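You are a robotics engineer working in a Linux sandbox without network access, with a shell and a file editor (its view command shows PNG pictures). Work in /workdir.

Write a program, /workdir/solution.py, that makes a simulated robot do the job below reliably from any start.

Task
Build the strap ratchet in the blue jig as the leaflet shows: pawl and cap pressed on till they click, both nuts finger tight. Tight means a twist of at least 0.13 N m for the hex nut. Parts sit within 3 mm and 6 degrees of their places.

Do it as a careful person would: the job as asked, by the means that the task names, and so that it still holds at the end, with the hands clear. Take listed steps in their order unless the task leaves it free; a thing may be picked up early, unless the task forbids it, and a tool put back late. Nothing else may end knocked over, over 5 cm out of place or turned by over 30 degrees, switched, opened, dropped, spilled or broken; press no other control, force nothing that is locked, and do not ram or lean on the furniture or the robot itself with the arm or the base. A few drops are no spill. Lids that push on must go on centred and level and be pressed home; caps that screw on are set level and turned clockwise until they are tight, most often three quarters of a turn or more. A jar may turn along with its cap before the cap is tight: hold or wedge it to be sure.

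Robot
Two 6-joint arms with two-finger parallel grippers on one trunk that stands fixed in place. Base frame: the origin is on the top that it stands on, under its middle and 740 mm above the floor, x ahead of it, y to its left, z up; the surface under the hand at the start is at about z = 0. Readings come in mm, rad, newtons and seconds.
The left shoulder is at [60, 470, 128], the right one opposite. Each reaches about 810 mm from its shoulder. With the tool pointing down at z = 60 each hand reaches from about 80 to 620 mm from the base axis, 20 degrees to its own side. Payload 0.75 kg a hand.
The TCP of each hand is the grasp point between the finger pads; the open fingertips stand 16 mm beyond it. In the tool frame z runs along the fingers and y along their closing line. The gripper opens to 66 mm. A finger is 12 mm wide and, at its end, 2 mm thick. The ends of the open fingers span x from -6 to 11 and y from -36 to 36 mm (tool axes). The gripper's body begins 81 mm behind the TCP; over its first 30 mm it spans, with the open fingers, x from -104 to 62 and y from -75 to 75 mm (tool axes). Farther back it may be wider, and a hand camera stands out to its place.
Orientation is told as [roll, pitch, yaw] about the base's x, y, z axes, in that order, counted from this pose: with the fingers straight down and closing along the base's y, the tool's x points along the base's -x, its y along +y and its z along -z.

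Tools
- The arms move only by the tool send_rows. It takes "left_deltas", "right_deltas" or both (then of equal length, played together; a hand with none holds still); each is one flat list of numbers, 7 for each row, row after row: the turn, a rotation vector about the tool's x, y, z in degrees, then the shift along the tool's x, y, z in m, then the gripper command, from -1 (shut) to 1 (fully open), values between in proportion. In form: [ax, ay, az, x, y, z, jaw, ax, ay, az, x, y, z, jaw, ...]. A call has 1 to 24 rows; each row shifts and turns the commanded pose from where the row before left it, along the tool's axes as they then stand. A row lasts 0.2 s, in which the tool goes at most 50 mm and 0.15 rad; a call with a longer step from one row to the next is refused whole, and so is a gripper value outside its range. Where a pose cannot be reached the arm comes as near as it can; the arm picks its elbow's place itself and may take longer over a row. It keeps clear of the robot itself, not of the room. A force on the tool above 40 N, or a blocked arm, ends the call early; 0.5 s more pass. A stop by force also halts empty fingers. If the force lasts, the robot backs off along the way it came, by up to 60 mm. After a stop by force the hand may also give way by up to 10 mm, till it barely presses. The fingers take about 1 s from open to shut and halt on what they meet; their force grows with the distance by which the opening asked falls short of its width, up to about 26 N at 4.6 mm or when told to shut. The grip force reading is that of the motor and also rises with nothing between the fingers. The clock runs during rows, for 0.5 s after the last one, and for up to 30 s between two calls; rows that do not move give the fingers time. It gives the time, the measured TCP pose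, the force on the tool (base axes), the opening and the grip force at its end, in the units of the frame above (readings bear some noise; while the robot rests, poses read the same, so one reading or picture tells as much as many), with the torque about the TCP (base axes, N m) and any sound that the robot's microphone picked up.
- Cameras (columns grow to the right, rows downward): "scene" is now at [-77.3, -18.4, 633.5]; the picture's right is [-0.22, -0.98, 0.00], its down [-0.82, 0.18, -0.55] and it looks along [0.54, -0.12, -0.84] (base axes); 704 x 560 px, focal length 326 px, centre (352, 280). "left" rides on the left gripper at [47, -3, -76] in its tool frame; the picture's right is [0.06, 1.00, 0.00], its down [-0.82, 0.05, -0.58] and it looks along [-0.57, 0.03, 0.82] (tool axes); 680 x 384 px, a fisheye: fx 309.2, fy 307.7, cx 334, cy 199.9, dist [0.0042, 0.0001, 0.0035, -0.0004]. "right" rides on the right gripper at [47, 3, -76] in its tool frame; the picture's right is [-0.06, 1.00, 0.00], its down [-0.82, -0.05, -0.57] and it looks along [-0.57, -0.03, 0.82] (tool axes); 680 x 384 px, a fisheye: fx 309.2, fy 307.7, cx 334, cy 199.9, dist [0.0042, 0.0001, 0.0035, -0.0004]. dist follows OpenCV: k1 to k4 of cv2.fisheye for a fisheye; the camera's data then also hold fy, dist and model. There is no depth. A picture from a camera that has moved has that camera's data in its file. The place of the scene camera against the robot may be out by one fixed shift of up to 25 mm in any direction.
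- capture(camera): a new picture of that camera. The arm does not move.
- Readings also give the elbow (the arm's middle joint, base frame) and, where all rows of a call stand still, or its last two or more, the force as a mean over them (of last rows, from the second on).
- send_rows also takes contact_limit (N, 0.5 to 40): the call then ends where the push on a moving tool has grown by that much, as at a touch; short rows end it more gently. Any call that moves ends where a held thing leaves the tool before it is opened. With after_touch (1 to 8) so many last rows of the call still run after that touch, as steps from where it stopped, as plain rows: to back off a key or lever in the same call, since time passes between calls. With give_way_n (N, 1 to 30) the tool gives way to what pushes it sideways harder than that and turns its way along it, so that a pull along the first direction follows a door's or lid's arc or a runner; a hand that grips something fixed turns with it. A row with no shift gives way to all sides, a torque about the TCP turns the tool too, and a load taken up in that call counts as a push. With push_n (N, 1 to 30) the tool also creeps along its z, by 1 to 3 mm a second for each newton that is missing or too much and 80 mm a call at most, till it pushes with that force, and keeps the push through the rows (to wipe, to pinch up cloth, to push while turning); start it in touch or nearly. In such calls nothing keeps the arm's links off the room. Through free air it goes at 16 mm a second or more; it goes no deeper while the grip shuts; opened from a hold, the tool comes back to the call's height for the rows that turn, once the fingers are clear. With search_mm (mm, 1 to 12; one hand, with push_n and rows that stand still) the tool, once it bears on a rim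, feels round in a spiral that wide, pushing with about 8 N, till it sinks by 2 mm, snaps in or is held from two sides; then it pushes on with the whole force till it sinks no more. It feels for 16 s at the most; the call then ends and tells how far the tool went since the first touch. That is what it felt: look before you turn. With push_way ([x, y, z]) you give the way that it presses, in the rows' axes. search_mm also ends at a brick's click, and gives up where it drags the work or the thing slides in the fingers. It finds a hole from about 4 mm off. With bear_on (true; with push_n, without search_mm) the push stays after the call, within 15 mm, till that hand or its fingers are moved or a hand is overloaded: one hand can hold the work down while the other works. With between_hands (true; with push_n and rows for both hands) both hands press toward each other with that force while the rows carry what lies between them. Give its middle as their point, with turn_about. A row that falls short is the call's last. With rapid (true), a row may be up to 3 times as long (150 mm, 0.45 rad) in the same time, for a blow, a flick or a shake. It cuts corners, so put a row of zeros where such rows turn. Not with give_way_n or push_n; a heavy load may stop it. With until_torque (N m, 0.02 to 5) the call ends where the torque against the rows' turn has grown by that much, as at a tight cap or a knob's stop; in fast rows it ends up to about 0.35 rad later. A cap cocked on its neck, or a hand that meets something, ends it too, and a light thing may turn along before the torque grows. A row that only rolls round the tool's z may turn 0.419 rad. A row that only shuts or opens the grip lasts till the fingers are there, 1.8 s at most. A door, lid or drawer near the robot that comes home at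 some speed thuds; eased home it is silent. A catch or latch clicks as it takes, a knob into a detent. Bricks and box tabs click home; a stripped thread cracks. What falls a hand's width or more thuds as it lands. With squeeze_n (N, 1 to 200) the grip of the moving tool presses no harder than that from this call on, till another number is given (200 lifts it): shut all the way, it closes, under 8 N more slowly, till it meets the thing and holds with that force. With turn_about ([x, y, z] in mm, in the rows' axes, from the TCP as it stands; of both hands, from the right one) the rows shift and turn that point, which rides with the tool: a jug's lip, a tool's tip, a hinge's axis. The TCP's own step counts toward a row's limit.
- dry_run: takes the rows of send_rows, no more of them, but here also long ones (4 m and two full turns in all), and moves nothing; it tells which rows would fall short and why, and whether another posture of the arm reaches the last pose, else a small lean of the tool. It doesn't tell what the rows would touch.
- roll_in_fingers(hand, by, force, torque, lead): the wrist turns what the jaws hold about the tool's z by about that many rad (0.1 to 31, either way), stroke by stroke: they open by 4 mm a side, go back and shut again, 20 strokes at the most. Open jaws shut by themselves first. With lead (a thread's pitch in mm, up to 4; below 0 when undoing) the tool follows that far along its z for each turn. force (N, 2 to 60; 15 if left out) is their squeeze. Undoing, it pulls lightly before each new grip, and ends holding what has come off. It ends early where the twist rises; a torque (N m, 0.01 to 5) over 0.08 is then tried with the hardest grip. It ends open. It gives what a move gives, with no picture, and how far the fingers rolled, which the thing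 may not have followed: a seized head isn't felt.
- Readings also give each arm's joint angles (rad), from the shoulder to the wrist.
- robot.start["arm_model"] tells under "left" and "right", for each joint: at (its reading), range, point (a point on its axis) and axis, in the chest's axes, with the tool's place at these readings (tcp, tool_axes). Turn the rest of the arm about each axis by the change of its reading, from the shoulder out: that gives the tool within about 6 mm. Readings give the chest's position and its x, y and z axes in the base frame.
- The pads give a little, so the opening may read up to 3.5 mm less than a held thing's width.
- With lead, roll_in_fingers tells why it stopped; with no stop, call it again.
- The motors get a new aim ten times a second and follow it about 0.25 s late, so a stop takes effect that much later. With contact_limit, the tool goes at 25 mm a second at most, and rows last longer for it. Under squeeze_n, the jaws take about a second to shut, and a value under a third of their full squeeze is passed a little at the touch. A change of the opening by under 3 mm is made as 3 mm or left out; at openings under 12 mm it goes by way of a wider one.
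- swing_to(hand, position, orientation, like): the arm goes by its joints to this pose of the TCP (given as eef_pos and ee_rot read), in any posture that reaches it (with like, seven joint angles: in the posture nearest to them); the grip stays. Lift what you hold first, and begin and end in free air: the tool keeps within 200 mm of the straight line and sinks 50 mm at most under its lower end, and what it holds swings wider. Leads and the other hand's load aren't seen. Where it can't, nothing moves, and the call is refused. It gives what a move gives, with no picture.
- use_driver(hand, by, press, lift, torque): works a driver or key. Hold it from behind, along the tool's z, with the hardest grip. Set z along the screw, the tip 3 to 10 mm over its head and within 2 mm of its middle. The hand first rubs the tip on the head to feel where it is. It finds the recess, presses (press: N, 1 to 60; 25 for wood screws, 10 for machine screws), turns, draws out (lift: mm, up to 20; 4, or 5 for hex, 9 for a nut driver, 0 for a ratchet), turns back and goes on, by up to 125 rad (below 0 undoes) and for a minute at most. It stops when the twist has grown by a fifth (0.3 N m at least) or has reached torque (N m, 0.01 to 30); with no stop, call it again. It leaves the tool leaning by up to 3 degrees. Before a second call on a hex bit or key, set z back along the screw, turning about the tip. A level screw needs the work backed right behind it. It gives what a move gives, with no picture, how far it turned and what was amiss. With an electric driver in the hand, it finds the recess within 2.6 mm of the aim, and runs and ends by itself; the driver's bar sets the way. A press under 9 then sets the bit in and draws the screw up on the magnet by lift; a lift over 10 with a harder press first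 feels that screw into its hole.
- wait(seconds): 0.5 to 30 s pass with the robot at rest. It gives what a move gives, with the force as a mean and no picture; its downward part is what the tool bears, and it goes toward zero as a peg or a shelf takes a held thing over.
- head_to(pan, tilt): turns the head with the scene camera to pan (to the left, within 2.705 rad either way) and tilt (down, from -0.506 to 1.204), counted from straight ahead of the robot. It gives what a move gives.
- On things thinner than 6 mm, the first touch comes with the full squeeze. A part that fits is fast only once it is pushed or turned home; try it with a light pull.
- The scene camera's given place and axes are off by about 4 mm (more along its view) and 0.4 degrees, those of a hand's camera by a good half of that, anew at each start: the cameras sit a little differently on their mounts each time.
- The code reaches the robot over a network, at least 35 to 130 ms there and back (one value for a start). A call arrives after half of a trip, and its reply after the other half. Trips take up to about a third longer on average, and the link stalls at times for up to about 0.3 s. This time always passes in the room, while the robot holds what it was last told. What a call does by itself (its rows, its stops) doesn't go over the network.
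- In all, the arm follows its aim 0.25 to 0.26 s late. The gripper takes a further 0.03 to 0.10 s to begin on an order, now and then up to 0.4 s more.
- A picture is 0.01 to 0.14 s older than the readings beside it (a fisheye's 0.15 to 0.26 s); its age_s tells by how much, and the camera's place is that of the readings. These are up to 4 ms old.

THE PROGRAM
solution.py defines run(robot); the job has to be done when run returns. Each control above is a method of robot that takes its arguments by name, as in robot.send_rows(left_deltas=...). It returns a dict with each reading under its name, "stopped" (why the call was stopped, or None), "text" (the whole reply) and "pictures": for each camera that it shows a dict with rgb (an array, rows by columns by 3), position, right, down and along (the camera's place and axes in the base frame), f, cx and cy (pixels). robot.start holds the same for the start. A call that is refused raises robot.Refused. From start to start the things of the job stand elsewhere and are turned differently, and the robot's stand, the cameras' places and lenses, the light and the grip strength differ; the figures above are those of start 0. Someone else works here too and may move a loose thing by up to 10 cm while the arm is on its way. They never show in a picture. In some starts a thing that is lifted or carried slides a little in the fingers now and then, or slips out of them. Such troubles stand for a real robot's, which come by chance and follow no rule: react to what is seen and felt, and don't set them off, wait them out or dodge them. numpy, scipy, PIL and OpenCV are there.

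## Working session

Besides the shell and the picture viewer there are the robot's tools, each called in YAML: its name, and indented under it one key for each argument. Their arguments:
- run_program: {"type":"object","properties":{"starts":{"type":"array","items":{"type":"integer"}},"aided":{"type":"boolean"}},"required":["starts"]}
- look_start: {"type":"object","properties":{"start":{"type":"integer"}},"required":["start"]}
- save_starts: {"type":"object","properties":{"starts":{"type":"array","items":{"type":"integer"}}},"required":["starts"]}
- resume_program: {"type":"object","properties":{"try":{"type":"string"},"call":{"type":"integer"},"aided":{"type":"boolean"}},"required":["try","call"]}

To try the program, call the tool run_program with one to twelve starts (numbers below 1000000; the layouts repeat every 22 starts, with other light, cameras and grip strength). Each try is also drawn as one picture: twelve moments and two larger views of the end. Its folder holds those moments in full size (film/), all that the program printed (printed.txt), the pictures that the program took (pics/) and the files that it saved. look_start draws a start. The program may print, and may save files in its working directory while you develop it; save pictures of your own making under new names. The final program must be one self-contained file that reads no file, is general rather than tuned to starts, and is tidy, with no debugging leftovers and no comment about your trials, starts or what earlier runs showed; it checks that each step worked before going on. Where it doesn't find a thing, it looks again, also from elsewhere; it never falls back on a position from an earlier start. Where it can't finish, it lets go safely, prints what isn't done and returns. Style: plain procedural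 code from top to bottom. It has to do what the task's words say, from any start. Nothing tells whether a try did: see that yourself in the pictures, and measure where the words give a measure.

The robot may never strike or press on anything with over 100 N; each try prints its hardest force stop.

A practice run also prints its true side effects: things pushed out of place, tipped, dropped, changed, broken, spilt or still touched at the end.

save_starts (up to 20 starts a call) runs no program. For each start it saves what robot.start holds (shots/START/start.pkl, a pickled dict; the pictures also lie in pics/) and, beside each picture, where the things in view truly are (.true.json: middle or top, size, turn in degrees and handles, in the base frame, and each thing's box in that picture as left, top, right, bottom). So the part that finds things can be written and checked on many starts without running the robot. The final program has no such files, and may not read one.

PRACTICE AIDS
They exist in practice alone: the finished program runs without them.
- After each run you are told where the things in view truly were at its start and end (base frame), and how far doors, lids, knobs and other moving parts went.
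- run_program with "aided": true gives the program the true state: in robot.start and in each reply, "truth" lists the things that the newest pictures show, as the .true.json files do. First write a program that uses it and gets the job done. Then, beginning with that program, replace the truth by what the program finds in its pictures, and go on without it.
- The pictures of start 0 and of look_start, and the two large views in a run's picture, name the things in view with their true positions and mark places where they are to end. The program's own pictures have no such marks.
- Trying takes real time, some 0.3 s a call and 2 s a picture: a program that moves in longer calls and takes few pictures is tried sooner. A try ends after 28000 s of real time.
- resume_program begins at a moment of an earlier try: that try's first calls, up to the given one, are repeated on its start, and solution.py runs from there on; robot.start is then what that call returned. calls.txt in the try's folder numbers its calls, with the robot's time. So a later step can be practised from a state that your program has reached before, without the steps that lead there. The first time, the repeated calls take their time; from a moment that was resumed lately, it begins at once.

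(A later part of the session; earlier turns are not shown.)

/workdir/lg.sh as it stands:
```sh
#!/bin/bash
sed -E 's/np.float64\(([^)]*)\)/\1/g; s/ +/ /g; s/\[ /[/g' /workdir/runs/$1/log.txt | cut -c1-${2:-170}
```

```bash
cd /workdir; ./lg.sh 037_start17 110 | awk '/\[88 /{f=1} /\[132 /{f=0} f' | grep -E "lead|sink|put" ; ./lg.sh 037_start1 110 | awk '/\[452 /{f=1} /\[467 /{f=0} f' | grep -E "lead|sink|put"
```

```text
[91 165s] lead 22 [-1.07 0.5 4.84 2.17 3.1 -0.09] pull [-1.3 -0.8 13.3]
[92 166s] lead 18 [-0.91 1.6 12.68 1.04 1.75 -0.13] pull [0.4 -0. 18.8]
[94 168s] lead 15 [0.44 1.66 13.14 0.36 0.35 0.42] pull [2. 0.1 18.5]
[95 169s] lead 12 [1.49 0.47 13.89 0.13 -0. 0.15] pull [2.7 -0.1 17.2]
[96 170s] lead 14 [0.97 -0.5 13.99 0.04 -0.09 0.07] pull [2.7 0.6 16.7]
[97 171s] lead 10 [2.08 -2.04 14.51 -0.27 -0.42 -0.01] pull [1.8 0.3 12.3]
[98 172s] lead 10 [2.46 -3.61 14.81 -0.53 -0.58 -0.41] pull [-0.1 0.1 7.4]
[99 174s] lead 10 [3.05 -3.05 14.48 -0.6 -0.63 0. ] pull [-1. -0.6 2.8]
[101 176s] lead 15 [1.29 -0.33 13.02 0.3 0.25 0.14] pull [-0.5 -0.6 4.3]
[102 177s] sink [-0.56 1.07 12.89 -3.71 -6.07 0.1 ] pull [-0.3 -0.8 1.5]
[103 178s] sink [0.29 0.5 12.9 -3.82 -6.27 0.14] pull [-0.8 -1.5 -1.6]
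[104 179s] sink [0.75 0.12 11.92 -3.94 -6.36 0.21] pull [-1.1 -1.9 -3.6]
[105 180s] sink [0.61 0.09 9.93 -4.01 -6.58 0.1 ] pull [-1.1 -1.6 -4.6]
[106 182s] sink [0.58 -1.19 8.74 -4.14 -6.66 0.06] pull [-2.3 -1.5 -6.4]
[107 183s] sink [0.66 -1.21 8.65 -4.17 -6.77 0.06] pull [-2.3 -1.5 -9.3]
[108 184s] sink [1.45 -1.56 8.88 -4.25 -7.04 -0.11] pull [-2.5 -2.1 -12.5]
[109 185s] sink [2.17 -1.87 8.71 -4.44 -7.35 -0.16] pull [-2.7 -2.6 -15.3]
[110 185s] put 0 [0.43 -0.9 9.06 -2.97 -4.54 -0.02] pull [-2.7 -2.6 -15.3]
[113 189s] lead 22 [5.37 -4.03 26.36 0.15 0.56 -0.05] pull [1.3 0.1 17.2]
[114 190s] lead 18 [4.31 -3.22 20.33 -0.2 0. -0.02] pull [0.5 -0.8 14.3]
[116 192s] lead 15 [3.75 -2.06 17.34 -0.06 -0.45 -0.02] pull [0.4 -1.5 11.5]
[117 193s] lead 12 [0.95 -1.11 14.77 0.04 -0.01 -0.17] pull [0.6 -0.2 9.2]
[118 194s] lead 10 [2.14 -2.6 15.39 -0.33 -0.44 -0.12] pull [-0.6 -0.4 3.9]
[119 196s] lead 10 [1.59 -1.82 14.39 -0.3 -0.39 -0. ] pull [-0.8 -0. -0.3]
[120 197s] lead 10 [1.58 -1.44 12.19 -0.28 -0.28 -0.11] pull [-1.1 -0.1 -2.4]
[122 199s] lead 12 [2.26 -1.63 11.08 -0.27 0.13 -0.02] pull [-1.8 -1.5 -1.3]
[123 200s] lead 11 [1.53 -0.64 9.87 0.19 0.07 -0. ] pull [-2. -2.1 -1.8]
[124 201s] sink [-0.33 0.3 9.49 -3.72 -6.33 0.06] pull [-2.1 -1.9 -4.3]
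[125 202s] sink [-0.35 0.22 8.12 -3.85 -6.42 -0.1 ] pull [-2.1 -1.8 -5.9]
[126 204s] sink [-0.21 0.22 5.72 -3.87 -6.47 -0.09] pull [-2.1 -1.9 -6.5]
[127 205s] sink [-0.1 -0.07 2.91 -3.87 -6.47 -0.09] pull [-2.4 -2. -6.7]
[129 208s] sink [-0.86 0.39 1.39 0.04 -0.24 0.08] pull [-1. 0.3 -3.9]
[130 210s] sink [-0.41 0.32 1.39 0.08 -0.31 -0.01] pull [-1.1 -0.1 -6.9]
[131 210s] put 1 [-0.69 0.35 1.25 0.13 0.09 0.12] pull [-1.1 -0.1 -6.9]
[152 248s] lead 9 [-0.44 0.97 9.54 0.03 0.18 0.08] pull [-3.4 0.2 -1.7]
[153 249s] sink [-0. 1.44 7.03 0.02 0.18 0.07] pull [-3.5 0.8 -2.2]
[154 250s] sink [-0.42 1.21 4.22 0.01 0.17 0.05] pull [-3.5 0.3 -2.4]
[155 251s] sink [0.08 1.37 1.2 0.01 0.17 0.03] pull [-3.4 0.8 -2.4]
[156 253s] sink [0.35 1.46 -0.98 0.12 0.13 0.01] pull [-3.3 1. -3.3]
[157 254s] sink [0.35 1.46 -0.98 0.12 0.13 0.01] pull [-3.3 1. -6.3]
[200 282s] lead 9 [-1.05 1.36 9.41 0.48 0.18 0.14] pull [-3.9 0.2 -2.5]
[201 283s] sink [-0.95 1.42 6.6 0.48 0.17 0.12] pull [-3.9 0.3 -2.7]
[202 284s] sink [-0.89 1.56 3.48 0.47 0.17 0.1 ] pull [-4. 0.4 -2.6]
[203 286s] sink [-0.6 1.5 0.67 0.47 0.16 0.09] pull [-3.7 0.6 -2.8]
[204 287s] sink [-0.67 1.6 -1.13 0.55 0.07 0.07] pull [-3.8 0.5 -4.2]
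[205 288s] sink [-0.58 1.65 -1.23 0.55 0.07 0.07] pull [-3.8 0.6 -7.1]
[249 318s] lead 9 [-0.38 -0.55 8.54 -0.05 0.26 -0.01] pull [-1.4 -0. -2.8]
[250 319s] sink [-0.32 -0.4 4.93 -0.06 0.26 -0.03] pull [-1.5 0.1 -2.2]
[251 320s] sink [0.04 -0.2 2.01 -0.07 0.25 -0.05] pull [-1.5 0.5 -2.3]
[252 321s] sink [0.34 0.31 -0.4 -0.07 0.25 -0.06] pull [-1.7 1. -2.9]
[253 322s] sink [0.34 0.31 -0.5 -0.07 0.25 -0.06] pull [-1.7 1. -5.8]
[295 351s] lead 9 [-0.88 1.64 9.35 0.46 0.19 0.02] pull [-1.7 0.3 -2.8]
[296 352s] sink [-1.31 1.35 6.67 0.57 0.15 -0. ] pull [-1.6 -0.3 -3.2]
[297 353s] sink [-1.09 1.33 3.84 0.47 0.23 0.04] pull [-1.6 -0. -3.2]
[298 354s] sink [-0.73 1.49 -0.2 0.45 0.17 0.08] pull [-1.6 0.4 -2.3]
[299 356s] sink [-0.76 1.36 -0.81 0.45 0.17 0.07] pull [-1.5 0.3 -4.7]
[342 384s] lead 9 [-0.23 -0.33 10.31 -0.16 0.35 0.16] pull [-2.2 1. -1.6]
[343 385s] sink [-0.77 -0.75 7.5 -0.16 0.34 0.14] pull [-2.1 0.3 -1.8]
[344 386s] sink [-0.07 -0.15 4.94 -0.04 0.36 0.06] pull [-2.1 1.1 -2.2]
[345 388s] sink [-0.3 -0.6 1.36 -0.18 0.33 0.16] pull [-2.1 0.8 -1.7]
[346 389s] sink [-0.25 -0.37 -0.5 -0.05 0.35 0.14] pull [-2.1 0.9 -2.8]
[347 390s] sink [-0.25 -0.37 -0.5 -0.05 0.35 0.14] pull [-2.1 0.9 -5.8]
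[389 418s] lead 9 [-0.37 0.77 9.57 0.22 0.25 -0.06] pull [-1.7 0.6 -3. ]
[390 419s] sink [0.15 1.29 6.86 0.22 0.25 -0.08] pull [-1.8 1.3 -3.3]
[391 420s] sink [-0.04 1.07 3.64 0.21 0.24 -0.1 ] pull [-1.7 1. -3.1]
[392 422s] sink [-0.24 1.07 0.12 0.2 0.24 -0.12] pull [-1.8 0.8 -2.6]
[393 423s] sink [0.03 1.22 -0.88 0.2 0.24 -0.12] pull [-1.8 1.1 -4.6]
[394 424s] sink [0.08 1.39 -1.17 0.29 0.15 -0.19] pull [-1.7 1.1 -7.5]
[436 452s] lead 9 [-0.26 1.15 10.35 0.33 0.52 -0.08] pull [-1.6 1.6 -2.3]
[437 454s] sink [0.21 1.09 7.85 0.35 0.57 0.02] pull [-1.4 2.1 -2.7]
[438 455s] sink [0.22 1.33 4.74 0.34 0.56 0. ] pull [-1.6 2.2 -2.6]
[439 456s] sink [-0.17 1.17 1.86 0.45 0.53 -0.02] pull [-1.6 1.7 -2.8]
[440 457s] sink [-0.05 1.57 -0.15 0.44 0.52 -0.03] pull [-1.8 2. -3.8]
[441 459s] sink [0.01 1.55 -0.39 0.41 0.41 -0.03] pull [-1.8 2. -6.8]
[484 487s] lead 9 [-0.37 -0.26 8.13 0.34 0.08 -0.1 ] pull [-0.4 0.3 -1.8]
[485 488s] sink [-1.23 -0.38 5.43 0.35 0.13 -0. ] pull [-0.9 -0.4 -2. ]
[486 489s] sink [-0.83 -0.41 3.1 0.26 0.21 -0.01] pull [-0.7 0. -2.5]
[487 491s] sink [-0.79 -0.05 -0.11 0.25 0.21 -0.03] pull [-1. 0.2 -2.3]
[488 492s] sink [-0.52 0.25 -1.1 0.34 0.12 -0.04] pull [-1. 0.5 -4.5]
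[534 527s] lead 9 [0.2 0.39 8.58 0.26 0.25 -0.08] pull [-1.1 1.1 -1.6]
[535 528s] sink [0.39 0.5 5.77 0.25 0.25 -0.1 ] pull [-1.1 1.3 -1.8]
[536 530s] sink [-0.41 -0.09 2.39 0.11 0.4 -0.12] pull [-0.9 0.4 -1.1]
[537 531s] sink [-0.18 0.12 -0.43 0.27 0.34 -0.14] pull [-0.9 0.6 -1.4]
[538 532s] sink [-0.18 0.12 -0.53 0.27 0.34 -0.14] pull [-0.9 0.6 -4.3]
[580 561s] lead 9 [0.16 -0.05 8.94 0.43 0.07 -0.11] pull [0.5 -0. -2.8]
[581 562s] sink [-0.33 -0.56 6.02 0.43 0.06 -0.02] pull [0.5 -0.6 -2.9]
[582 563s] sink [-0.09 -0.57 1.13 0.29 0.21 -0.04] pull [0.7 -0.3 -0.7]
[583 564s] sink [-0.55 -0.42 -0.34 0.32 0.32 -0.05] pull [0.4 -0.6 -2. ]
[584 566s] sink [-0.46 -0.32 -0.88 0.28 0.21 -0.05] pull [0.3 -0.5 -4.7]
[627 595s] lead 9 [-0.5 0.54 8.49 0.29 0.3 -0.11] pull [-0.8 -0. -2.6]
[628 596s] sink [-0.2 1.04 5.77 0.29 0.3 -0.01] pull [-1.2 0.6 -2.9]
[629 598s] sink [-0.43 0.68 2.55 0.28 0.29 -0.03] pull [-1. 0.2 -2.7]
[630 599s] sink [-0.39 1.05 -0.56 0.27 0.29 -0.05] pull [-1.3 0.4 -2.6]
[631 600s] sink [-0.53 1.08 -0.86 0.27 0.29 -0.05] pull [-1.4 0.3 -5.3]
[674 629s] lead 9 [0.13 -0.31 7.5 0.11 -0.02 0.04] pull [-1.5 -0.1 -0.9]
[675 631s] sink [-0.69 -0.8 5.62 -0.1 0.28 0.09] pull [-1.6 -0.8 -1.4]
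[676 632s] sink [0.21 -0.01 1.93 -0. 0.24 0.07] pull [-1.8 0.3 -0.8]
[677 633s] sink [0.03 -0.15 -0.24 0.02 0.11 0.05] pull [-1.7 0. -1.9]
[678 634s] sink [0.07 -0.01 -0.85 0.01 0.11 0.05] pull [-1.8 0.1 -4.3]
[721 664s] lead 9 [-0.62 1.39 10.17 0.46 0.46 -0.12] pull [-2.2 0.3 -1.1]
[722 665s] sink [-0.83 1.4 6.55 0.45 0.45 -0.15] pull [-2.2 0.1 -0.4]
[723 666s] sink [-0.36 1.43 3.63 0.45 0.45 -0.16] pull [-2. 0.5 -0.5]
[724 667s] sink [-0.91 1. 0.92 0.44 0.44 -0.07] pull [-2.1 -0.1 -0.8]
[725 668s] sink [-0.78 1.19 -0.39 0.44 0.44 -0.07] pull [-2.2 0.1 -2.5]
[726 670s] sink [-0.78 1.19 -0.49 0.44 0.44 -0.08] pull [-2.2 0.1 -5.4]
[768 698s] lead 9 [-0.1 -1.69 6.94 -0.06 0.2 -0.05] pull [-0.1 -1.2 0.6]
[769 699s] sink [-0.75 -1.85 4.41 -0.24 0.42 -0.05] pull [-0.3 -1.7 0.6]
[770 700s] sink [0.18 -1.38 1.86 -0.27 0.31 -0.06] pull [-0.3 -0.7 -0. ]
[771 702s] sink [0.33 -0.68 -0.35 -0.14 0.21 -0.26] pull [-0.5 -0.5 -1. ]
[772 703s] sink [0.36 -0.54 -0.75 -0.14 0.21 -0.26] pull [-0.6 -0.4 -3.6]
[773 704s] sink [0.67 -0.61 -1.17 -0.06 0.06 -0.09] pull [-0.6 -0.1 -6.5]
[815 732s] lead 9 [-0.08 0.02 9.74 0.55 0.55 -0.24] pull [0.2 0.4 -1.7]
[816 733s] sink [-0.73 -0.18 5.79 0.5 0.43 -0.15] pull [-0.1 -0.3 -1. ]
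[817 735s] sink [-0.71 -0.17 3.17 0.5 0.42 -0.16] pull [-0.1 -0.3 -1.4]
[818 736s] sink [-0.73 -0.52 0.15 0.49 0.42 -0.07] pull [0. -0.4 -1.4]
[819 737s] sink [-0.65 -0.25 -0.75 0.49 0.42 -0.07] pull [-0.2 -0.2 -3.5]
[820 738s] sink [-0.65 -0.25 -0.75 0.49 0.42 -0.07] pull [-0.2 -0.2 -6.5]
[862 766s] lead 9 [-0.2 -1.4 8.08 0.53 0.25 -0.12] pull [1.6 -1.2 1.4]
[863 768s] sink [-0.42 -1.12 6.13 0.42 0.28 -0.12] pull [1.2 -1.2 0.4]
[864 769s] sink [0.62 0.05 3.34 0.58 0.05 -0.14] pull [0.7 0.1 -0.2]
[865 770s] sink [0.35 -0.19 0.59 0.63 0.02 -0.17] pull [0.9 -0.3 -0.5]
[866 771s] sink [0.44 -0.29 -0.89 0.57 0.04 -0.12] pull [0.9 -0.2 -2. ]
[867 773s] sink [0.75 0.03 -1.32 0.63 0.02 -0.12] pull [0.8 0.2 -4.6]
[913 808s] lead 9 [-0.04 -0.12 8.98 0.6 0.06 -0.12] pull [0.6 -0.8 -1.4]
[914 809s] sink [-0.05 0.33 5.66 0.59 0.05 -0.14] pull [0.3 -0.6 -1.1]
[915 810s] sink [-0.53 -0.12 1.8 0.47 0.08 -0.05] pull [0.2 -1.1 -0.2]
[916 812s] sink [-0.03 0.44 -0.88 0.58 0.04 -0.01] pull [-0.1 -0.4 -0.6]
[917 813s] sink [0.01 0.57 -1.18 0.58 0.04 -0.01] pull [-0.2 -0.3 -3.3]
[918 814s] sink [0.52 0.7 -1.7 0.64 -0.16 0.1 ] pull [-0.2 0.2 -6.2]
[961 843s] lead 9 [1.08 -1.31 8.26 0.38 -0.17 0.02] pull [1.2 -0.1 -0.1]
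[962 844s] sink [1.28 -1. 6.58 0.32 -0.16 0.07] pull [0.9 0.3 -1.4]
[963 845s] sink [0.98 -1.63 2.56 0.32 -0.17 0.04] pull [1.4 -0.3 -0.4]
[964 846s] sink [1.21 -0.88 -0.12 0.42 -0.2 0.02] pull [0.9 0.2 -0.8]
[965 848s] sink [1.58 -0.73 -1.91 0.42 -0.39 0.01] pull [0.9 0.5 -2.4]
[966 849s] sink [1.66 -0.68 -1.91 0.42 -0.39 0.01] pull [0.9 0.6 -5.4]
[1007 877s] lead 9 [-0.48 -0.55 8.31 0.45 0.16 0.02] pull [0.3 -0.5 1. ]
[1008 878s] sink [-0.36 -0.43 6.43 0.56 0.12 0.01] pull [0.3 -0.4 -0.2]
[1009 879s] sink [0.04 -0.09 3.62 0.55 0.12 -0.01] pull [0.2 0.1 -0.4]
[1010 881s] sink [-0.01 -0.35 0.5 0.55 0.11 -0.03] pull [0.4 -0.1 -0.3]
[1011 882s] sink [0.11 0.19 -1.4 0.64 0.02 0.07] pull [-0.1 0.3 -1.6]
[1012 883s] sink [0.23 0.31 -1.56 0.75 -0.01 0.06] pull [-0.1 0.4 -4.5]
[1054 911s] lead 9 [-1.51 -1.98 6.41 0.14 0.5 0.2 ] pull [0.6 -2. 3. ]
[1055 913s] sink [-0.31 -0.83 4.97 0.35 0.2 0.18] pull [0.2 -0.6 0.8]
[1056 914s] sink [0.1 0.23 2.47 0.43 0.11 0.16] pull [-0.4 0.2 0.1]
[1057 915s] sink [0.61 0.71 0.3 0.45 -0.02 0.15] pull [-0.6 0.8 -1. ]
[1058 916s] sink [0.68 0.92 -1.48 0.56 -0.06 0.14] pull [-0.7 0.9 -2.3]
[1059 918s] sink [0.68 0.92 -1.48 0.56 -0.06 0.14] pull [-0.7 0.9 -5.3]
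[1101 944s] lead 9 [0.37 -0.58 9.4 0.26 0.16 0.31] pull [0.3 1.6 -0.8]
[1102 946s] sink [-0.27 -0.03 6.39 0.25 0.16 0.29] pull [-0.5 1.3 -0.7]
[1103 947s] sink [0.27 0.27 2.77 0.24 0.15 0.27] pull [-0.4 1.9 -0.1]
[1104 948s] sink [-0.24 -0.02 0.05 0.24 0.15 0.25] pull [-0.4 1.3 -0.4]
[1105 949s] sink [-0.32 -0.33 -0.93 0.18 0.16 0.36] pull [-0.4 1.2 -2.4]
[1106 950s] sink [-0.23 -0.28 -1.23 0.26 0.02 0.35] pull [-0.4 1.2 -5.4]
[1147 977s] lead 9 [0.43 -0.64 7.5 0.28 -0.08 0.18] pull [0.1 0.8 0.1]
[1148 979s] sink [0.27 -0.47 4.95 0.25 0.04 0.17] pull [-0.1 0.8 -0.1]
[1149 980s] sink [-0.23 -0.18 2.04 0.24 0.04 0.15] pull [-0.6 0.5 -0.2]
[1150 981s] sink [-0.19 -0.13 -1.11 0.29 0.02 0.13] pull [-0.6 0.5 -0.1]
[1151 982s] sink [-0.12 -0.27 -1.55 0.26 -0.09 0.18] pull [-0.6 0.5 -2.9]
[1152 983s] sink [0.15 0.17 -1.71 0.37 -0.12 0.18] pull [-0.7 0.9 -5.8]
[1194 1012s] lead 9 [-0.15 -0.44 7.5 0.09 0.22 -0.25] pull [0.1 -0.1 1.4]
[1195 1013s] sink [-0.6 -0.63 5.51 -0.14 0.47 -0.25] pull [0. -0.4 0.9]
[1196 1014s] sink [-0.51 0.21 2.8 -0.07 0.32 -0.27] pull [-0.6 -0. 0.3]
[1197 1016s] sink [0.32 1.16 0.1 0.02 0.23 -0.29] pull [-1. 1.1 -0.2]
[1198 1017s] sink [0.57 1.23 -0.88 0.13 0.2 -0.18] pull [-1.1 1.4 -2.3]
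[1199 1018s] sink [0.63 1.21 -1.21 0.09 0.09 -0.19] pull [-1.1 1.4 -5.2]
[1241 1046s] lead 9 [0.46 -0.15 8.76 0.39 0. 0.37] pull [-0.2 1.6 -0. ]
[1242 1047s] sink [0.04 -0.79 5.16 0.23 0.1 0.35] pull [0.1 1. 0.8]
[1243 1049s] sink [0.14 -0.66 2.99 0.43 -0.03 0.44] pull [-0.1 1.1 -0.3]
[1244 1050s] sink [-0.07 -0.67 0.38 0.43 -0.03 0.42] pull [-0.2 0.9 -0.7]
[1245 1051s] sink [-0.11 -0.58 -1.23 0.42 -0.04 0.42] pull [-0.2 0.9 -2.1]
[1246 1052s] sink [-0.11 -0.58 -1.23 0.42 -0.04 0.42] pull [-0.2 0.9 -5.1]
[1292 1088s] lead 9 [-0.75 -0.49 7.3 0.33 0.01 0.24] pull [-0. 0.9 0.3]
[1293 1089s] sink [-0.66 -0.33 4.88 0.25 0.15 0.3 ] pull [-0.2 1.2 -0. ]
[1294 1090s] sink [-1.35 -0.49 1.57 0.24 0.14 0.27] pull [-0.4 0.5 0.3]
[1295 1091s] sink [-0.81 -0.19 -0.84 0.31 -0. 0.25] pull [-0.4 1. -0.6]
[1296 1092s] sink [-0.67 -0.23 -1.05 0.31 -0. 0.25] pull [-0.3 1.1 -3.4]
[1297 1094s] sink [-0.42 0.41 -1.17 0.36 -0.02 0.14] pull [-0.4 1.5 -6.3]
[1339 1122s] lead 9 [-0.84 -0.91 7.71 0.09 0.47 0.03] pull [0.4 -0.3 0.8]
[1340 1123s] sink [0.22 0.27 5.16 0.29 0.17 0.01] pull [-0. 1. -0.3]
[1341 1124s] sink [-0.27 0.58 1.44 0.2 0.3 -0.01] pull [-0.5 0.8 0.7]
[1342 1126s] sink [0.03 0.85 -0.17 0.28 0.16 -0.02] pull [-0.5 1.1 -1. ]
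[1343 1127s] sink [0.12 0.9 -0.57 0.28 0.16 -0.03] pull [-0.5 1.2 -3.6]
[1344 1128s] sink [0.54 1.5 -1.46 0.44 -0.07 -0.04] pull [-0.8 1.7 -6.2]
[1386 1155s] lead 9 [-0.17 -0.93 8.66 0.23 0.11 0.1 ] pull [0.7 0.3 -0.8]
[1387 1156s] sink [0.16 -0.36 5.68 0.33 0.07 0.2 ] pull [0.2 0.9 -0.9]
[1388 1158s] sink [0.39 -0.12 2.86 0.33 0.06 0.18] pull [0.2 1.2 -1.1]
[1389 1159s] sink [0.03 -0.23 -0.17 0.23 0.15 0.17] pull [0.1 0.9 -0.9]
[1390 1160s] sink [0.52 0.04 -1.27 0.3 0. 0.1 ] pull [0.2 1.3 -3.1]
[1391 1161s] sink [0.52 0.16 -1.27 0.3 0.01 0.04] pull [0.2 1.3 -6.1]
[1433 1190s] lead 9 [0.98 0.31 9.88 0.7 0.34 0.01] pull [0.7 1.8 -1.4]
[1434 1191s] sink [0.24 0.23 6.56 0.69 0.34 0.1 ] pull [0.3 1.2 -1.1]
[1435 1192s] sink [-0.12 -0.09 3.14 0.61 0.47 0.09] pull [0.4 0.8 -0.4]
[1436 1193s] sink [-0.04 0.17 -0.18 0.68 0.33 0.18] pull [0. 1. -0.4]
[1437 1194s] sink [0.21 0.48 -0.75 0.79 0.29 0.17] pull [-0.1 1.3 -2.9]
[1438 1196s] sink [0.58 0.78 -1.12 0.81 0.17 0.16] pull [-0.1 1.7 -5.8]
[1481 1224s] lead 9 [1.04 -1.27 7.79 0.49 -0.02 0.03] pull [1.4 0.5 -0.1]
[1482 1225s] sink [0.83 -0.48 4.78 0.48 -0.02 0.01] pull [0.7 0.7 -0.1]
[1483 1226s] sink [1.19 -0.28 1.47 0.47 -0.03 -0. ] pull [0.7 1.1 0.2]
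[1484 1228s] sink [0.85 -0.25 -0.74 0.54 -0.17 -0.03] pull [0.5 0.7 -0.9]
[1485 1229s] sink [1.06 -0.01 -1.75 0.54 -0.17 -0.03] pull [0.4 1. -2.9]
[1486 1230s] sink [1.32 0.24 -2. 0.58 -0.24 -0.03] pull [0.4 1.3 -5.8]
[1528 1258s] lead 9 [-1.17 -1.41 7.84 0.3 0.15 0.05] pull [0.7 -1.9 2.6]
[1529 1260s] sink [-0.95 -0.6 5.94 0.37 0.01 0.03] pull [0.1 -1.4 1.2]
[1530 1261s] sink [-0.22 0.15 3.52 0.44 -0.14 0.01] pull [-0.1 -0.5 0.3]
[1531 1262s] sink [0.39 0.66 0.64 0.55 -0.18 -0.01] pull [-0.2 0.2 0.1]
[1532 1263s] sink [0.42 1.02 -1.37 0.54 -0.18 -0.02] pull [-0.5 0.4 -0.9]
[1533 1264s] sink [0.52 1.13 -1.8 0.51 -0.29 -0.02] pull [-0.6 0.5 -3.7]
[1534 1266s] sink [1.26 1.81 -2.44 0.64 -0.45 -0.09] pull [-0.6 1.3 -6.4]
[1578 1295s] lead 9 [-0.8 -2.49 7.27 0.34 0.13 0.33] pull [0.7 -1.4 1.3]
[1579 1296s] sink [-1.33 -2.7 5.35 0.16 0.36 0.33] pull [0.6 -1.8 0.7]
[1580 1298s] sink [-0.56 -1.81 1.73 0.15 0.35 0.31] pull [0.2 -0.7 1.3]
[1581 1299s] sink [0.65 -0.65 -0.12 0.36 0.05 0.29] pull [-0.1 0.7 -0.5]
[1582 1300s] sink [0.62 -0.78 -1.22 0.36 0.05 0.28] pull [-0. 0.6 -2.4]
[1583 1301s] sink [0.96 -0.22 -1.51 0.45 -0.04 0.28] pull [-0.3 1.1 -5.3]
[1625 1330s] lead 9 [0.39 -1.62 8.43 0.22 0.46 0.2 ] pull [0.7 1. 0.5]
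[1626 1331s] sink [0.34 -0.73 5.82 0.29 0.32 0.18] pull [-0.1 1.3 -0.2]
[1627 1332s] sink [0.18 -0.6 2.2 0.28 0.31 0.15] pull [-0.2 1.2 0.4]
[1628 1333s] sink [0.02 -0.7 -0.12 0.28 0.3 0.25] pull [-0.4 1.1 -0.3]
[1629 1334s] sink [0.29 -0.52 -0.75 0.34 0.29 0.25] pull [-0.4 1.4 -2.7]
[1630 1336s] sink [0.51 -0.14 -1.24 0.43 0.2 0.24] pull [-0.6 1.7 -5.4]
[453 704s] lead 20 [1.3 -1.81 15.05 -0.75 -0.33 0.25] pull [-1.9 0.4 3. ]
[454 705s] lead 16 [-0.33 -0.03 14.04 -0.03 0.29 -0.08] pull [-1.2 0.5 3.9]
[456 706s] lead 14 [0.02 0.16 13.2 0.06 0.06 -0.04] pull [-1.2 0.4 4.2]
[457 708s] lead 11 [0.3 0.02 12.7 0.06 0.06 -0.04] pull [-1.4 0.3 2.5]
[458 709s] sink [0.79 0.5 11.01 0.19 -0.13 -0.04] pull [-1.4 -0.4 1.2]
[459 710s] sink [1.62 0.39 8.51 0.2 -0.13 0.08] pull [-2.1 -0.9 0.7]
[460 711s] sink [3.19 0.81 8.12 0.35 -0.36 0.03] pull [-2.9 -2.2 -1.9]
[461 713s] sink [4. 1.43 7.14 0.67 -0.85 -0.14] pull [-3. -3. -3.9]
[462 714s] sink [4.86 2.15 6.26 0.9 -1.11 -0.22] pull [-3.1 -4. -6. ]
[463 715s] sink [4.64 2.42 3.46 1.01 -1.1 -0.22] pull [-2.8 -4. -6.2]
[464 716s] sink [4.33 2.21 2.77 1. -1.25 -0.1 ] pull [-2.6 -3.6 -8.5]
[465 718s] sink [4.35 2.25 2.77 1.06 -1.34 0.02] pull [-2.6 -3.6 -11.5]
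[466 718s] put 0 [-0.42 0.04 6.21 -8.93 17.83 0.19] pull [-2.6 -3.6 -11.5]
[469 723s] lead 20 [4.19 0.08 27.73 -1.11 6.59 0.01] pull [-1.6 -1.8 26.9]
[470 725s] lead 16 [3.11 -2.55 9.52 -0.33 3.11 -0.23] pull [-3.9 -0.6 18.7]
[472 727s] lead 14 [2.67 -1.35 9.78 0.63 1.05 -0.39] pull [-5.7 -1.5 13.2]
[473 728s] lead 11 [2.21 -1.15 9.97 -0.09 0.18 -0.28] pull [-7.1 -1.9 8.9]
[474 730s] lead 10 [1.29 -0.74 9.9 0.22 -0.1 -0.35] pull [-7.8 -2. 6.4]
[475 731s] lead 9 [0. 0.27 9.8 0.11 -0.18 0.06] pull [-7.2 -2.1 5.6]
[476 732s] sink [-0.2 0.28 9.62 0.28 -0.28 0.1 ] pull [-7. -1.9 2.8]
[477 733s] sink [-0.12 0.64 9.55 0.43 -0.59 0.08] pull [-6.8 -2.1 -0.1]
[478 734s] sink [-0.06 0.72 9.58 0.55 -0.87 0.11] pull [-6.8 -2.2 -3.1]
[479 736s] sink [-0.13 1.07 9.5 0.7 -1.12 0.08] pull [-6.5 -2.3 -6. ]
[480 737s] sink [-0.23 1.56 9.72 0.79 -1.35 0.17] pull [-6. -2.5 -9.2]
[481 737s] put 1 [0.21 1.36 9.8 -0.49 -1.58 1. ] pull [-6. -2.5 -9.2]
[484 741s] lead 20 [1.9 0.11 25.04 -0.72 -1.5 0.59] pull [-0.3 0.4 26.4]
[485 742s] lead 16 [1.32 -0.37 24.95 0.21 -0.83 -0. ] pull [-0.9 0.7 18. ]
[487 744s] lead 14 [2.08 0.39 25.45 0.23 -0.88 0.22] pull [-1.6 -0.3 6.1]
[488 746s] lead 11 [1.57 -0.23 17.73 0.17 -0.43 -0.27] pull [-2.3 -0.5 -0.6]
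[489 747s] lead 17 [0.65 0.23 15.83 0.29 -0.22 -0.28] pull [-2.3 -0.7 0.4]
[490 748s] sink [-0.03 0.23 13.93 0.39 -0.16 -0.26] pull [-1.8 -0.9 -0.8]
[491 749s] sink [0.31 0.06 11.15 0.37 -0.18 -0.18] pull [-2.1 -1.1 -1. ]
[492 751s] sink [-0.13 -0.07 9.15 -0.04 -0.46 0.13] pull [-1.8 -0.7 -2. ]
[493 752s] sink [0.03 -0.04 9.26 0.02 -0.55 0.13] pull [-1.9 -0.8 -5.1]
[494 753s] sink [0.97 0.4 9.21 0.29 -0.93 0.15] pull [-2.2 -1.6 -8. ]
[495 753s] put 2 [1.18 -0.19 9.45 -0.6 -0.8 -0.13] pull [-2.2 -1.6 -8. ]
[498 758s] lead 20 [1.3 -0.37 24.31 -0.4 -0.94 -0.08] pull [-0.5 0.5 29.1]
[499 760s] lead 16 [0.69 0.81 24.84 0.24 -0.66 0.1 ] pull [0.1 0.2 20.8]
[501 761s] lead 14 [1.2 -1.74 24.07 0.18 -0.94 0.06] pull [-1.7 1.5 10.3]
[502 763s] lead 11 [1.28 -0.54 18.05 0.3 -0.32 0.21] pull [-2.3 1.2 3.3]
[503 764s] lead 18 [1.16 -1.09 16.8 -0.13 -0.17 -0.31] pull [-3.4 1.3 3.6]
[504 765s] lead 16 [0.8 -0.36 16.92 0.3 0.04 -0.24] pull [-3.8 1.1 2.9]
[505 766s] sink [0.44 0.28 14.83 0.4 -0.04 -0.3 ] pull [-2.7 1.5 2. ]
[506 768s] sink [0.85 -0. 14.16 0.47 -0.27 -0.26] pull [-3.2 1.4 -0.3]
[507 769s] sink [1.82 0.13 10.36 0.38 -0.19 -0.3 ] pull [-3.8 0.6 0.5]
[508 770s] sink [2.43 0.82 9.3 0.55 -0.43 -0.17] pull [-3.7 -0.2 -1.4]
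[509 771s] sink [2.81 1.19 9.44 0.72 -0.81 -0.25] pull [-3.7 -0.6 -4.5]
[510 773s] sink [3.6 1.3 9.39 0.78 -1.2 -0.06] pull [-4.1 -1.2 -7.4]
[511 773s] put 3 [3.79 1.57 9.54 0.14 -1.44 -0.01] pull [-4.1 -1.2 -7.4]
[514 777s] lead 20 [3.36 -1.82 21.66 0.06 -0.96 0.05] pull [-3.2 1. 29.2]
[515 778s] lead 16 [2.04 -0.88 21.53 0.31 -0.51 -0.13] pull [-4.1 0.9 24.2]
[517 780s] lead 14 [1.33 -0.22 20.48 0.21 -0.25 -0.37] pull [-4.4 0.8 17.2]
[518 781s] lead 11 [0.27 1.68 18.92 0.27 -0.5 0.15] pull [-2.9 0. 9.3]
[519 783s] lead 19 [-0.55 1.61 17.51 0.26 -0.36 0.12] pull [-1.8 -0.3 10. ]
[520 784s] lead 17 [-0.28 0.8 17.09 -0.29 -0.53 0.26] pull [-1.4 -0.4 10. ]
[521 785s] sink [-1.35 1.32 16.41 -0.16 -0.58 0.24] pull [-1. -0.2 7.7]
[522 786s] sink [-1.84 -0.19 13.71 -0.36 -0.59 0.25] pull [-1.6 1.2 7.4]
[523 788s] sink [-1.22 -0.11 14.13 -0.14 -0.78 0.12] pull [-2. 0.8 4. ]
[524 789s] sink [-0.42 -0.21 14.55 -0.03 -1.06 -0.03] pull [-2.6 0.4 0.6]
[525 790s] sink [-0.08 -0.24 11.87 -0.03 -1.06 -0.02] pull [-2.9 0.2 0.3]
[526 791s] sink [-0.02 0.14 8.98 -0.02 -1.06 -0.01] pull [-2.7 -0.1 0.2]
[527 792s] sink [0.49 0.55 9.02 0.22 -1.39 -0.06] pull [-2.7 -0.7 -2.8]
[528 794s] sink [1.02 0.85 9.19 0.53 -1.82 -0.1 ] pull [-2.9 -1.1 -5.9]
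[529 795s] sink [1.42 1.14 9.02 0.64 -2.03 -0.08] pull [-2.9 -1.6 -8.8]
[530 795s] put 4 [1.26 0.53 9.34 -0.35 -1.29 -0.13] pull [-2.9 -1.6 -8.8]
[533 799s] lead 20 [0.76 -0.02 22.57 -0.6 -0.84 0.13] pull [-0.2 0.6 30.5]
[534 800s] lead 16 [2.18 -0.59 24.66 0.34 -0.99 0.21] pull [-1.8 0.2 22.4]
[536 802s] lead 14 [1.93 -1.32 24.41 0.07 -0.85 -0.06] pull [-3.3 0.7 11.6]
[537 804s] lead 11 [0.75 -0.67 21.03 0.26 -0.74 -0.12] pull [-3.4 1.1 1.6]
[538 805s] lead 21 [-0.46 0.93 20.29 -0.08 -0.68 -0.05] pull [-2.2 0.8 1.9]
[539 806s] lead 20 [-0.51 0.49 19.77 -0.41 -0.75 0.05] pull [-1.7 0.9 2. ]
[540 808s] sink [-0.21 -0.39 17.67 -0.36 -0.51 -0. ] pull [-2. 0.9 1. ]
[541 809s] sink [0.83 0.57 16.11 -0.19 -0.75 0.01] pull [-2.1 -0.4 -0.4]
[542 810s] sink [1.05 0.67 13.02 -0.24 -0.79 0.04] pull [-2.1 -0.7 -0.3]
[543 811s] sink [0.62 0.93 10.17 -0.16 -0.89 0.18] pull [-1.7 -0.5 -0.4]
[544 813s] sink [1.08 1. 9.2 -0.08 -1.06 0.2 ] pull [-1.9 -0.9 -2.4]
[545 814s] sink [1.79 0.99 9.27 0.05 -1.61 0.17] pull [-2.4 -1.2 -5.4]
[546 815s] sink [2.49 1.3 9.22 0.2 -1.87 0.19] pull [-2.6 -1.9 -8.4]
[547 815s] put 5 [2.83 1.46 9.44 0.5 -1.67 0.01] pull [-2.6 -1.9 -8.4]
[550 819s] lead 20 [2.53 -2.46 20.79 -0.17 -1.38 -0.19] pull [-4.3 1.9 30.9]
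[551 820s] lead 16 [0.94 -0.54 20.88 -0.24 -1.16 0.3 ] pull [-4.1 1.9 26.6]
[553 822s] lead 14 [-0.64 1.77 20.95 0.31 -0.54 0.08] pull [-1.9 1.6 19.2]
[554 824s] lead 11 [0.91 0.92 22.18 0.3 -0.96 -0.12] pull [-2.1 1.1 8.1]
[555 825s] lead 22 [0.91 0.94 21.98 0.25 -1. 0.02] pull [-2.1 0.3 7.2]
[556 826s] lead 22 [0.23 -0.08 20.72 -0.32 -0.76 0. ] pull [-2.3 0.6 7.4]
[557 827s] sink [0.46 0.95 20.62 -0.14 -0.64 0.05] pull [-2. 0.4 4.5]
[558 829s] sink [0.72 1.14 20.47 -0.02 -0.91 0.2 ] pull [-2. 0.1 1.6]
[559 830s] sink [0.47 0.49 18.7 0.02 -1.03 0.17] pull [-2.3 0.8 0.4]
[560 831s] sink [0.96 1.1 13.8 0.02 -0.83 0.2 ] pull [-2.2 -0. 2.3]
[561 832s] sink [1.73 1.47 13.65 0.14 -1.11 0.23] pull [-2.5 -0.8 -0.5]
[562 834s] sink [1.68 1.13 10.96 0.09 -1.15 0.15] pull [-2.7 -0.5 -0.8]
[563 835s] sink [1.32 0.81 9.22 0.21 -1.43 0.07] pull [-2.6 0. -2.1]
[564 836s] sink [1.84 0.95 9.29 0.37 -1.82 0.13] pull [-2.9 -0.3 -5.1]
[565 837s] sink [2.12 1.03 9.21 0.36 -2.04 0.06] pull [-3. -0.5 -8. ]
[566 837s] put 6 [1.91 1.25 9.42 0.17 -1.59 0.09] pull [-3. -0.5 -8. ]
[569 841s] lead 20 [1.9 -0.17 21.47 0. -0.8 0.05] pull [-1. 0.1 30. ]
[570 842s] lead 16 [1.21 -1.45 20.8 -0.06 -0.19 -0.37] pull [-2.3 0.9 25.6]
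[572 844s] lead 14 [1.31 -0.41 21.66 0.12 -0.64 -0.17] pull [-2.7 0.6 17.6]
[573 845s] lead 11 [1.5 0.63 21.62 0.45 -0.91 -0.01] pull [-2.7 -0.2 7. ]
[574 846s] lead 21 [0.67 -0.62 20.27 -0.02 -0.67 0. ] pull [-3.4 0.2 6.9]
[575 848s] lead 20 [0.51 -0.65 19.86 -0.14 -0.61 0.09] pull [-4. 0.4 6.9]
[576 849s] sink [-0.56 -0.56 19.17 -0.02 -0.67 -0.05] pull [-3.5 0.5 4.6]
[577 850s] sink [-0.61 -0.38 18.11 0.09 -0.81 0.08] pull [-3.3 0.4 2.6]
[578 851s] sink [-1.06 -0.37 16.81 -0.19 -1.01 0.14] pull [-2.9 0.7 0.9]
[579 852s] sink [-1.26 0.19 15.23 -0.03 -1.05 0.06] pull [-2.4 0.5 -0.5]
[580 854s] sink [-0.65 0.62 12.26 -0.02 -1.05 0.18] pull [-2.5 -0.2 -0.5]
[581 855s] sink [-0.96 0.58 9.3 0.06 -1.02 0.29] pull [-2.4 0. -0.5]
[582 856s] sink [0.05 0.56 9.14 0.14 -1.31 0.16] pull [-3.1 -0.6 -3.3]
[583 857s] sink [0.95 1.09 9.22 0.35 -1.82 0.23] pull [-3.3 -1.5 -6.4]
[584 859s] sink [1.15 1.19 9.08 0.5 -2.08 0.19] pull [-3.3 -1.6 -9.2]
[585 859s] put 7 [1.23 1.52 9.37 0.39 -1.74 0.14] pull [-3.3 -1.6 -9.2]
[588 862s] lead 20 [0.71 0.41 24.12 -0.29 -1.05 0.42] pull [-0.6 0.8 27.1]
[589 864s] lead 16 [0.82 0.73 24.95 0.34 -0.88 0.16] pull [-0.5 0.5 18.7]
[591 865s] lead 14 [1.64 -1.17 25.26 0.37 -1.77 -0.02] pull [-2. 1. 7.1]
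[592 867s] lead 11 [1.4 -1.38 13.23 -0.17 -0.51 -0.43] pull [-3.2 1.2 4.8]
[593 868s] lead 13 [0.65 0.28 13.11 -0.21 -0.39 -0.28] pull [-2.9 0.6 4.5]
[594 869s] sink [1.84 0.85 13.14 0.02 -0.59 -0.41] pull [-2.7 -0.4 1.5]
[595 870s] sink [1.78 1.31 10.48 0.1 -0.69 -0.28] pull [-2.3 -0.6 1.2]
[596 872s] sink [1.56 2.13 9.25 0.31 -0.84 0.01] pull [-1.6 -1. -0.6]
[597 873s] sink [1.84 2.18 9.27 0.41 -0.85 0.04] pull [-1.8 -1.2 -3.6]
[598 874s] sink [2.53 2.3 9.24 0.52 -1.35 0.08] pull [-2.1 -1.7 -6.5]
[599 875s] sink [3.11 2.31 9.28 0.63 -1.63 -0.01] pull [-2.5 -2. -9.5]
[600 875s] put 8 [3.25 2.71 9.46 0.76 -1.52 0.02] pull [-2.5 -2. -9.5]
[607 890s] lead 9 [0.94 -4.15 6.65 -0.53 0.16 -0.12] pull [-5. 1.7 5.4]
[608 892s] sink [0.87 -4.03 4.16 -0.39 0.26 -0.3 ] pull [-4.9 1.7 4.9]
[609 893s] sink [0.81 -3.93 2.26 -0.31 0.32 -0.45] pull [-4.8 1.7 3.8]
[610 894s] sink [2.07 -3.1 2.32 0.08 -0.19 -0.43] pull [-4.7 0.4 0.8]
[611 895s] sink [2.28 -2.96 2.24 0.18 -0.33 -0.48] pull [-4.7 0.2 -2.1]
[612 897s] sink [2.79 -2.82 2.09 0.33 -0.65 -0.39] pull [-4.8 -0.3 -4.9]
[613 898s] sink [3.21 -2.63 2.01 0.52 -0.73 -0.42] pull [-4.9 -0.7 -7.8]
[631 935s] lead 20 [-0.16 -1.23 17.17 0.26 -0.5 0.4 ] pull [-1.8 0.4 -2.2]
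[632 936s] lead 16 [0.84 -0.52 12.54 0.48 -0.5 -0.15] pull [-2.2 -0.3 -1.1]
[634 938s] lead 14 [1.44 -0.13 10.73 0.71 -0.56 -0.07] pull [-2.6 -1.2 -0.7]
[635 939s] lead 11 [-0.2 -1.36 8.91 0.56 -0.31 -0.1 ] pull [-3.8 -0.2 -1.4]
[636 940s] lead 9 [0.22 -0.31 4. 0.57 -0.3 -0.15] pull [-3.9 -0.3 -0.3]
[637 942s] sink [0.45 -0.15 1.91 0.49 -0.22 -0.18] pull [-3.8 -0.6 -0.8]
[638 943s] sink [0.04 -0.83 1.83 0.25 -0.12 -0.2 ] pull [-4.2 -0.1 -3.7]
[639 944s] sink [-0.37 -1.05 1.84 0.14 0.01 -0.21] pull [-4.3 0.3 -6.7]
[640 944s] put 0 [-0.42 -0.78 2.12 0.23 -0.57 -0.11] pull [-4.3 0.3 -6.7]
[661 982s] lead 22 [-1.14 -0.89 11.36 -0.71 0.88 1.18] pull [0.4 -1.4 10.3]
[662 983s] lead 18 [-1.12 -1.01 11.37 -0.72 1.04 0.4 ] pull [1. -1.9 10.3]
[664 985s] lead 15 [0.72 -0.74 6.54 -0.51 0.72 -0.33] pull [1.2 -0.6 14.4]
[665 986s] lead 12 [0.63 -0.84 6.14 -0.51 0.72 -0.33] pull [1.6 0.1 14.4]
[666 988s] sink [0.35 -1.06 3.53 -0.52 0.72 -0.47] pull [1.9 -0.1 14. ]
[667 989s] sink [0.64 -0.86 2.53 -0.44 0.54 -0.11] pull [1.7 0.1 12. ]
[668 990s] sink [1.29 -0.47 2.23 -0.36 0.43 -0.07] pull [1.3 0.7 9.3]
[669 992s] sink [1.34 -0.24 2.05 -0.23 0.34 -0.15] pull [1.1 0.7 6.4]
[670 993s] sink [1.31 -0.02 1.57 -0.09 0.19 -0.12] pull [0.9 0.7 3.9]
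[671 994s] sink [1.41 0.11 1.4 0.12 -0.06 -0.23] pull [0.9 0.7 1.1]
[672 995s] sink [1.62 0.13 1.33 0.28 -0.38 -0.23] pull [0.9 0.8 -1.9]
[673 996s] sink [1.73 0.26 1.37 0.5 -0.69 -0.4 ] pull [0.8 0.8 -4.9]
[674 996s] put 0 [1.87 -0.57 2.19 0.45 -1.11 2.57] pull [0.8 0.8 -4.9]
[713 1067s] lead 27 [-0.94 2.25 22.85 0.44 -0.61 -0.31] pull [-4.5 -1. 19. ]
[714 1068s] lead 23 [-0.46 -0.07 20.44 -0.12 -0.7 -0.2 ] pull [-4. -1.4 16.2]
[716 1070s] lead 20 [0.1 -0.35 15.47 -0.16 -0.28 -0.41] pull [-3.7 -1.2 17.6]
[717 1071s] lead 18 [0.12 0.05 15.67 0.01 -0.27 -0.24] pull [-3.8 -1.1 17.2]
[718 1072s] sink [0.86 0.04 13.98 0.14 -0.38 -0.01] pull [-3.4 -0.5 15.9]
[719 1073s] sink [0.54 -0.25 12.47 0.13 -0.26 -0. ] pull [-3.3 -0.9 14.4]
[720 1074s] sink [0.64 -0.27 12.47 0.17 -0.14 -0. ] pull [-3.2 -0.8 11.4]
[721 1076s] sink [0.52 -0.3 12.45 0.08 0.37 0. ] pull [-3.2 -0.8 8.4]
[722 1077s] sink [0.44 -0.31 12.44 0.05 0.65 0. ] pull [-3.2 -0.8 5.4]
[723 1078s] sink [0.39 -0.41 12.33 0.02 1.05 0.01] pull [-3.1 -0.8 2.6]
[724 1079s] sink [0.37 -0.5 12.32 -0. 1.34 0.01] pull [-3. -0.8 -0.4]
[725 1081s] sink [0.31 -0.5 12.31 -0.02 1.57 0.01] pull [-2.9 -0.8 -3.4]
[726 1082s] sink [0.19 -0.43 12.2 -0.05 1.85 0.02] pull [-3. -0.8 -6.3]
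[727 1083s] sink [0.11 -0.43 12.2 -0.07 2.14 0.02] pull [-3. -0.8 -9.3]
[728 1083s] put 0 [0.58 0.2 12.24 0.06 1.59 0.34] pull [-3. -0.8 -9.3]
```

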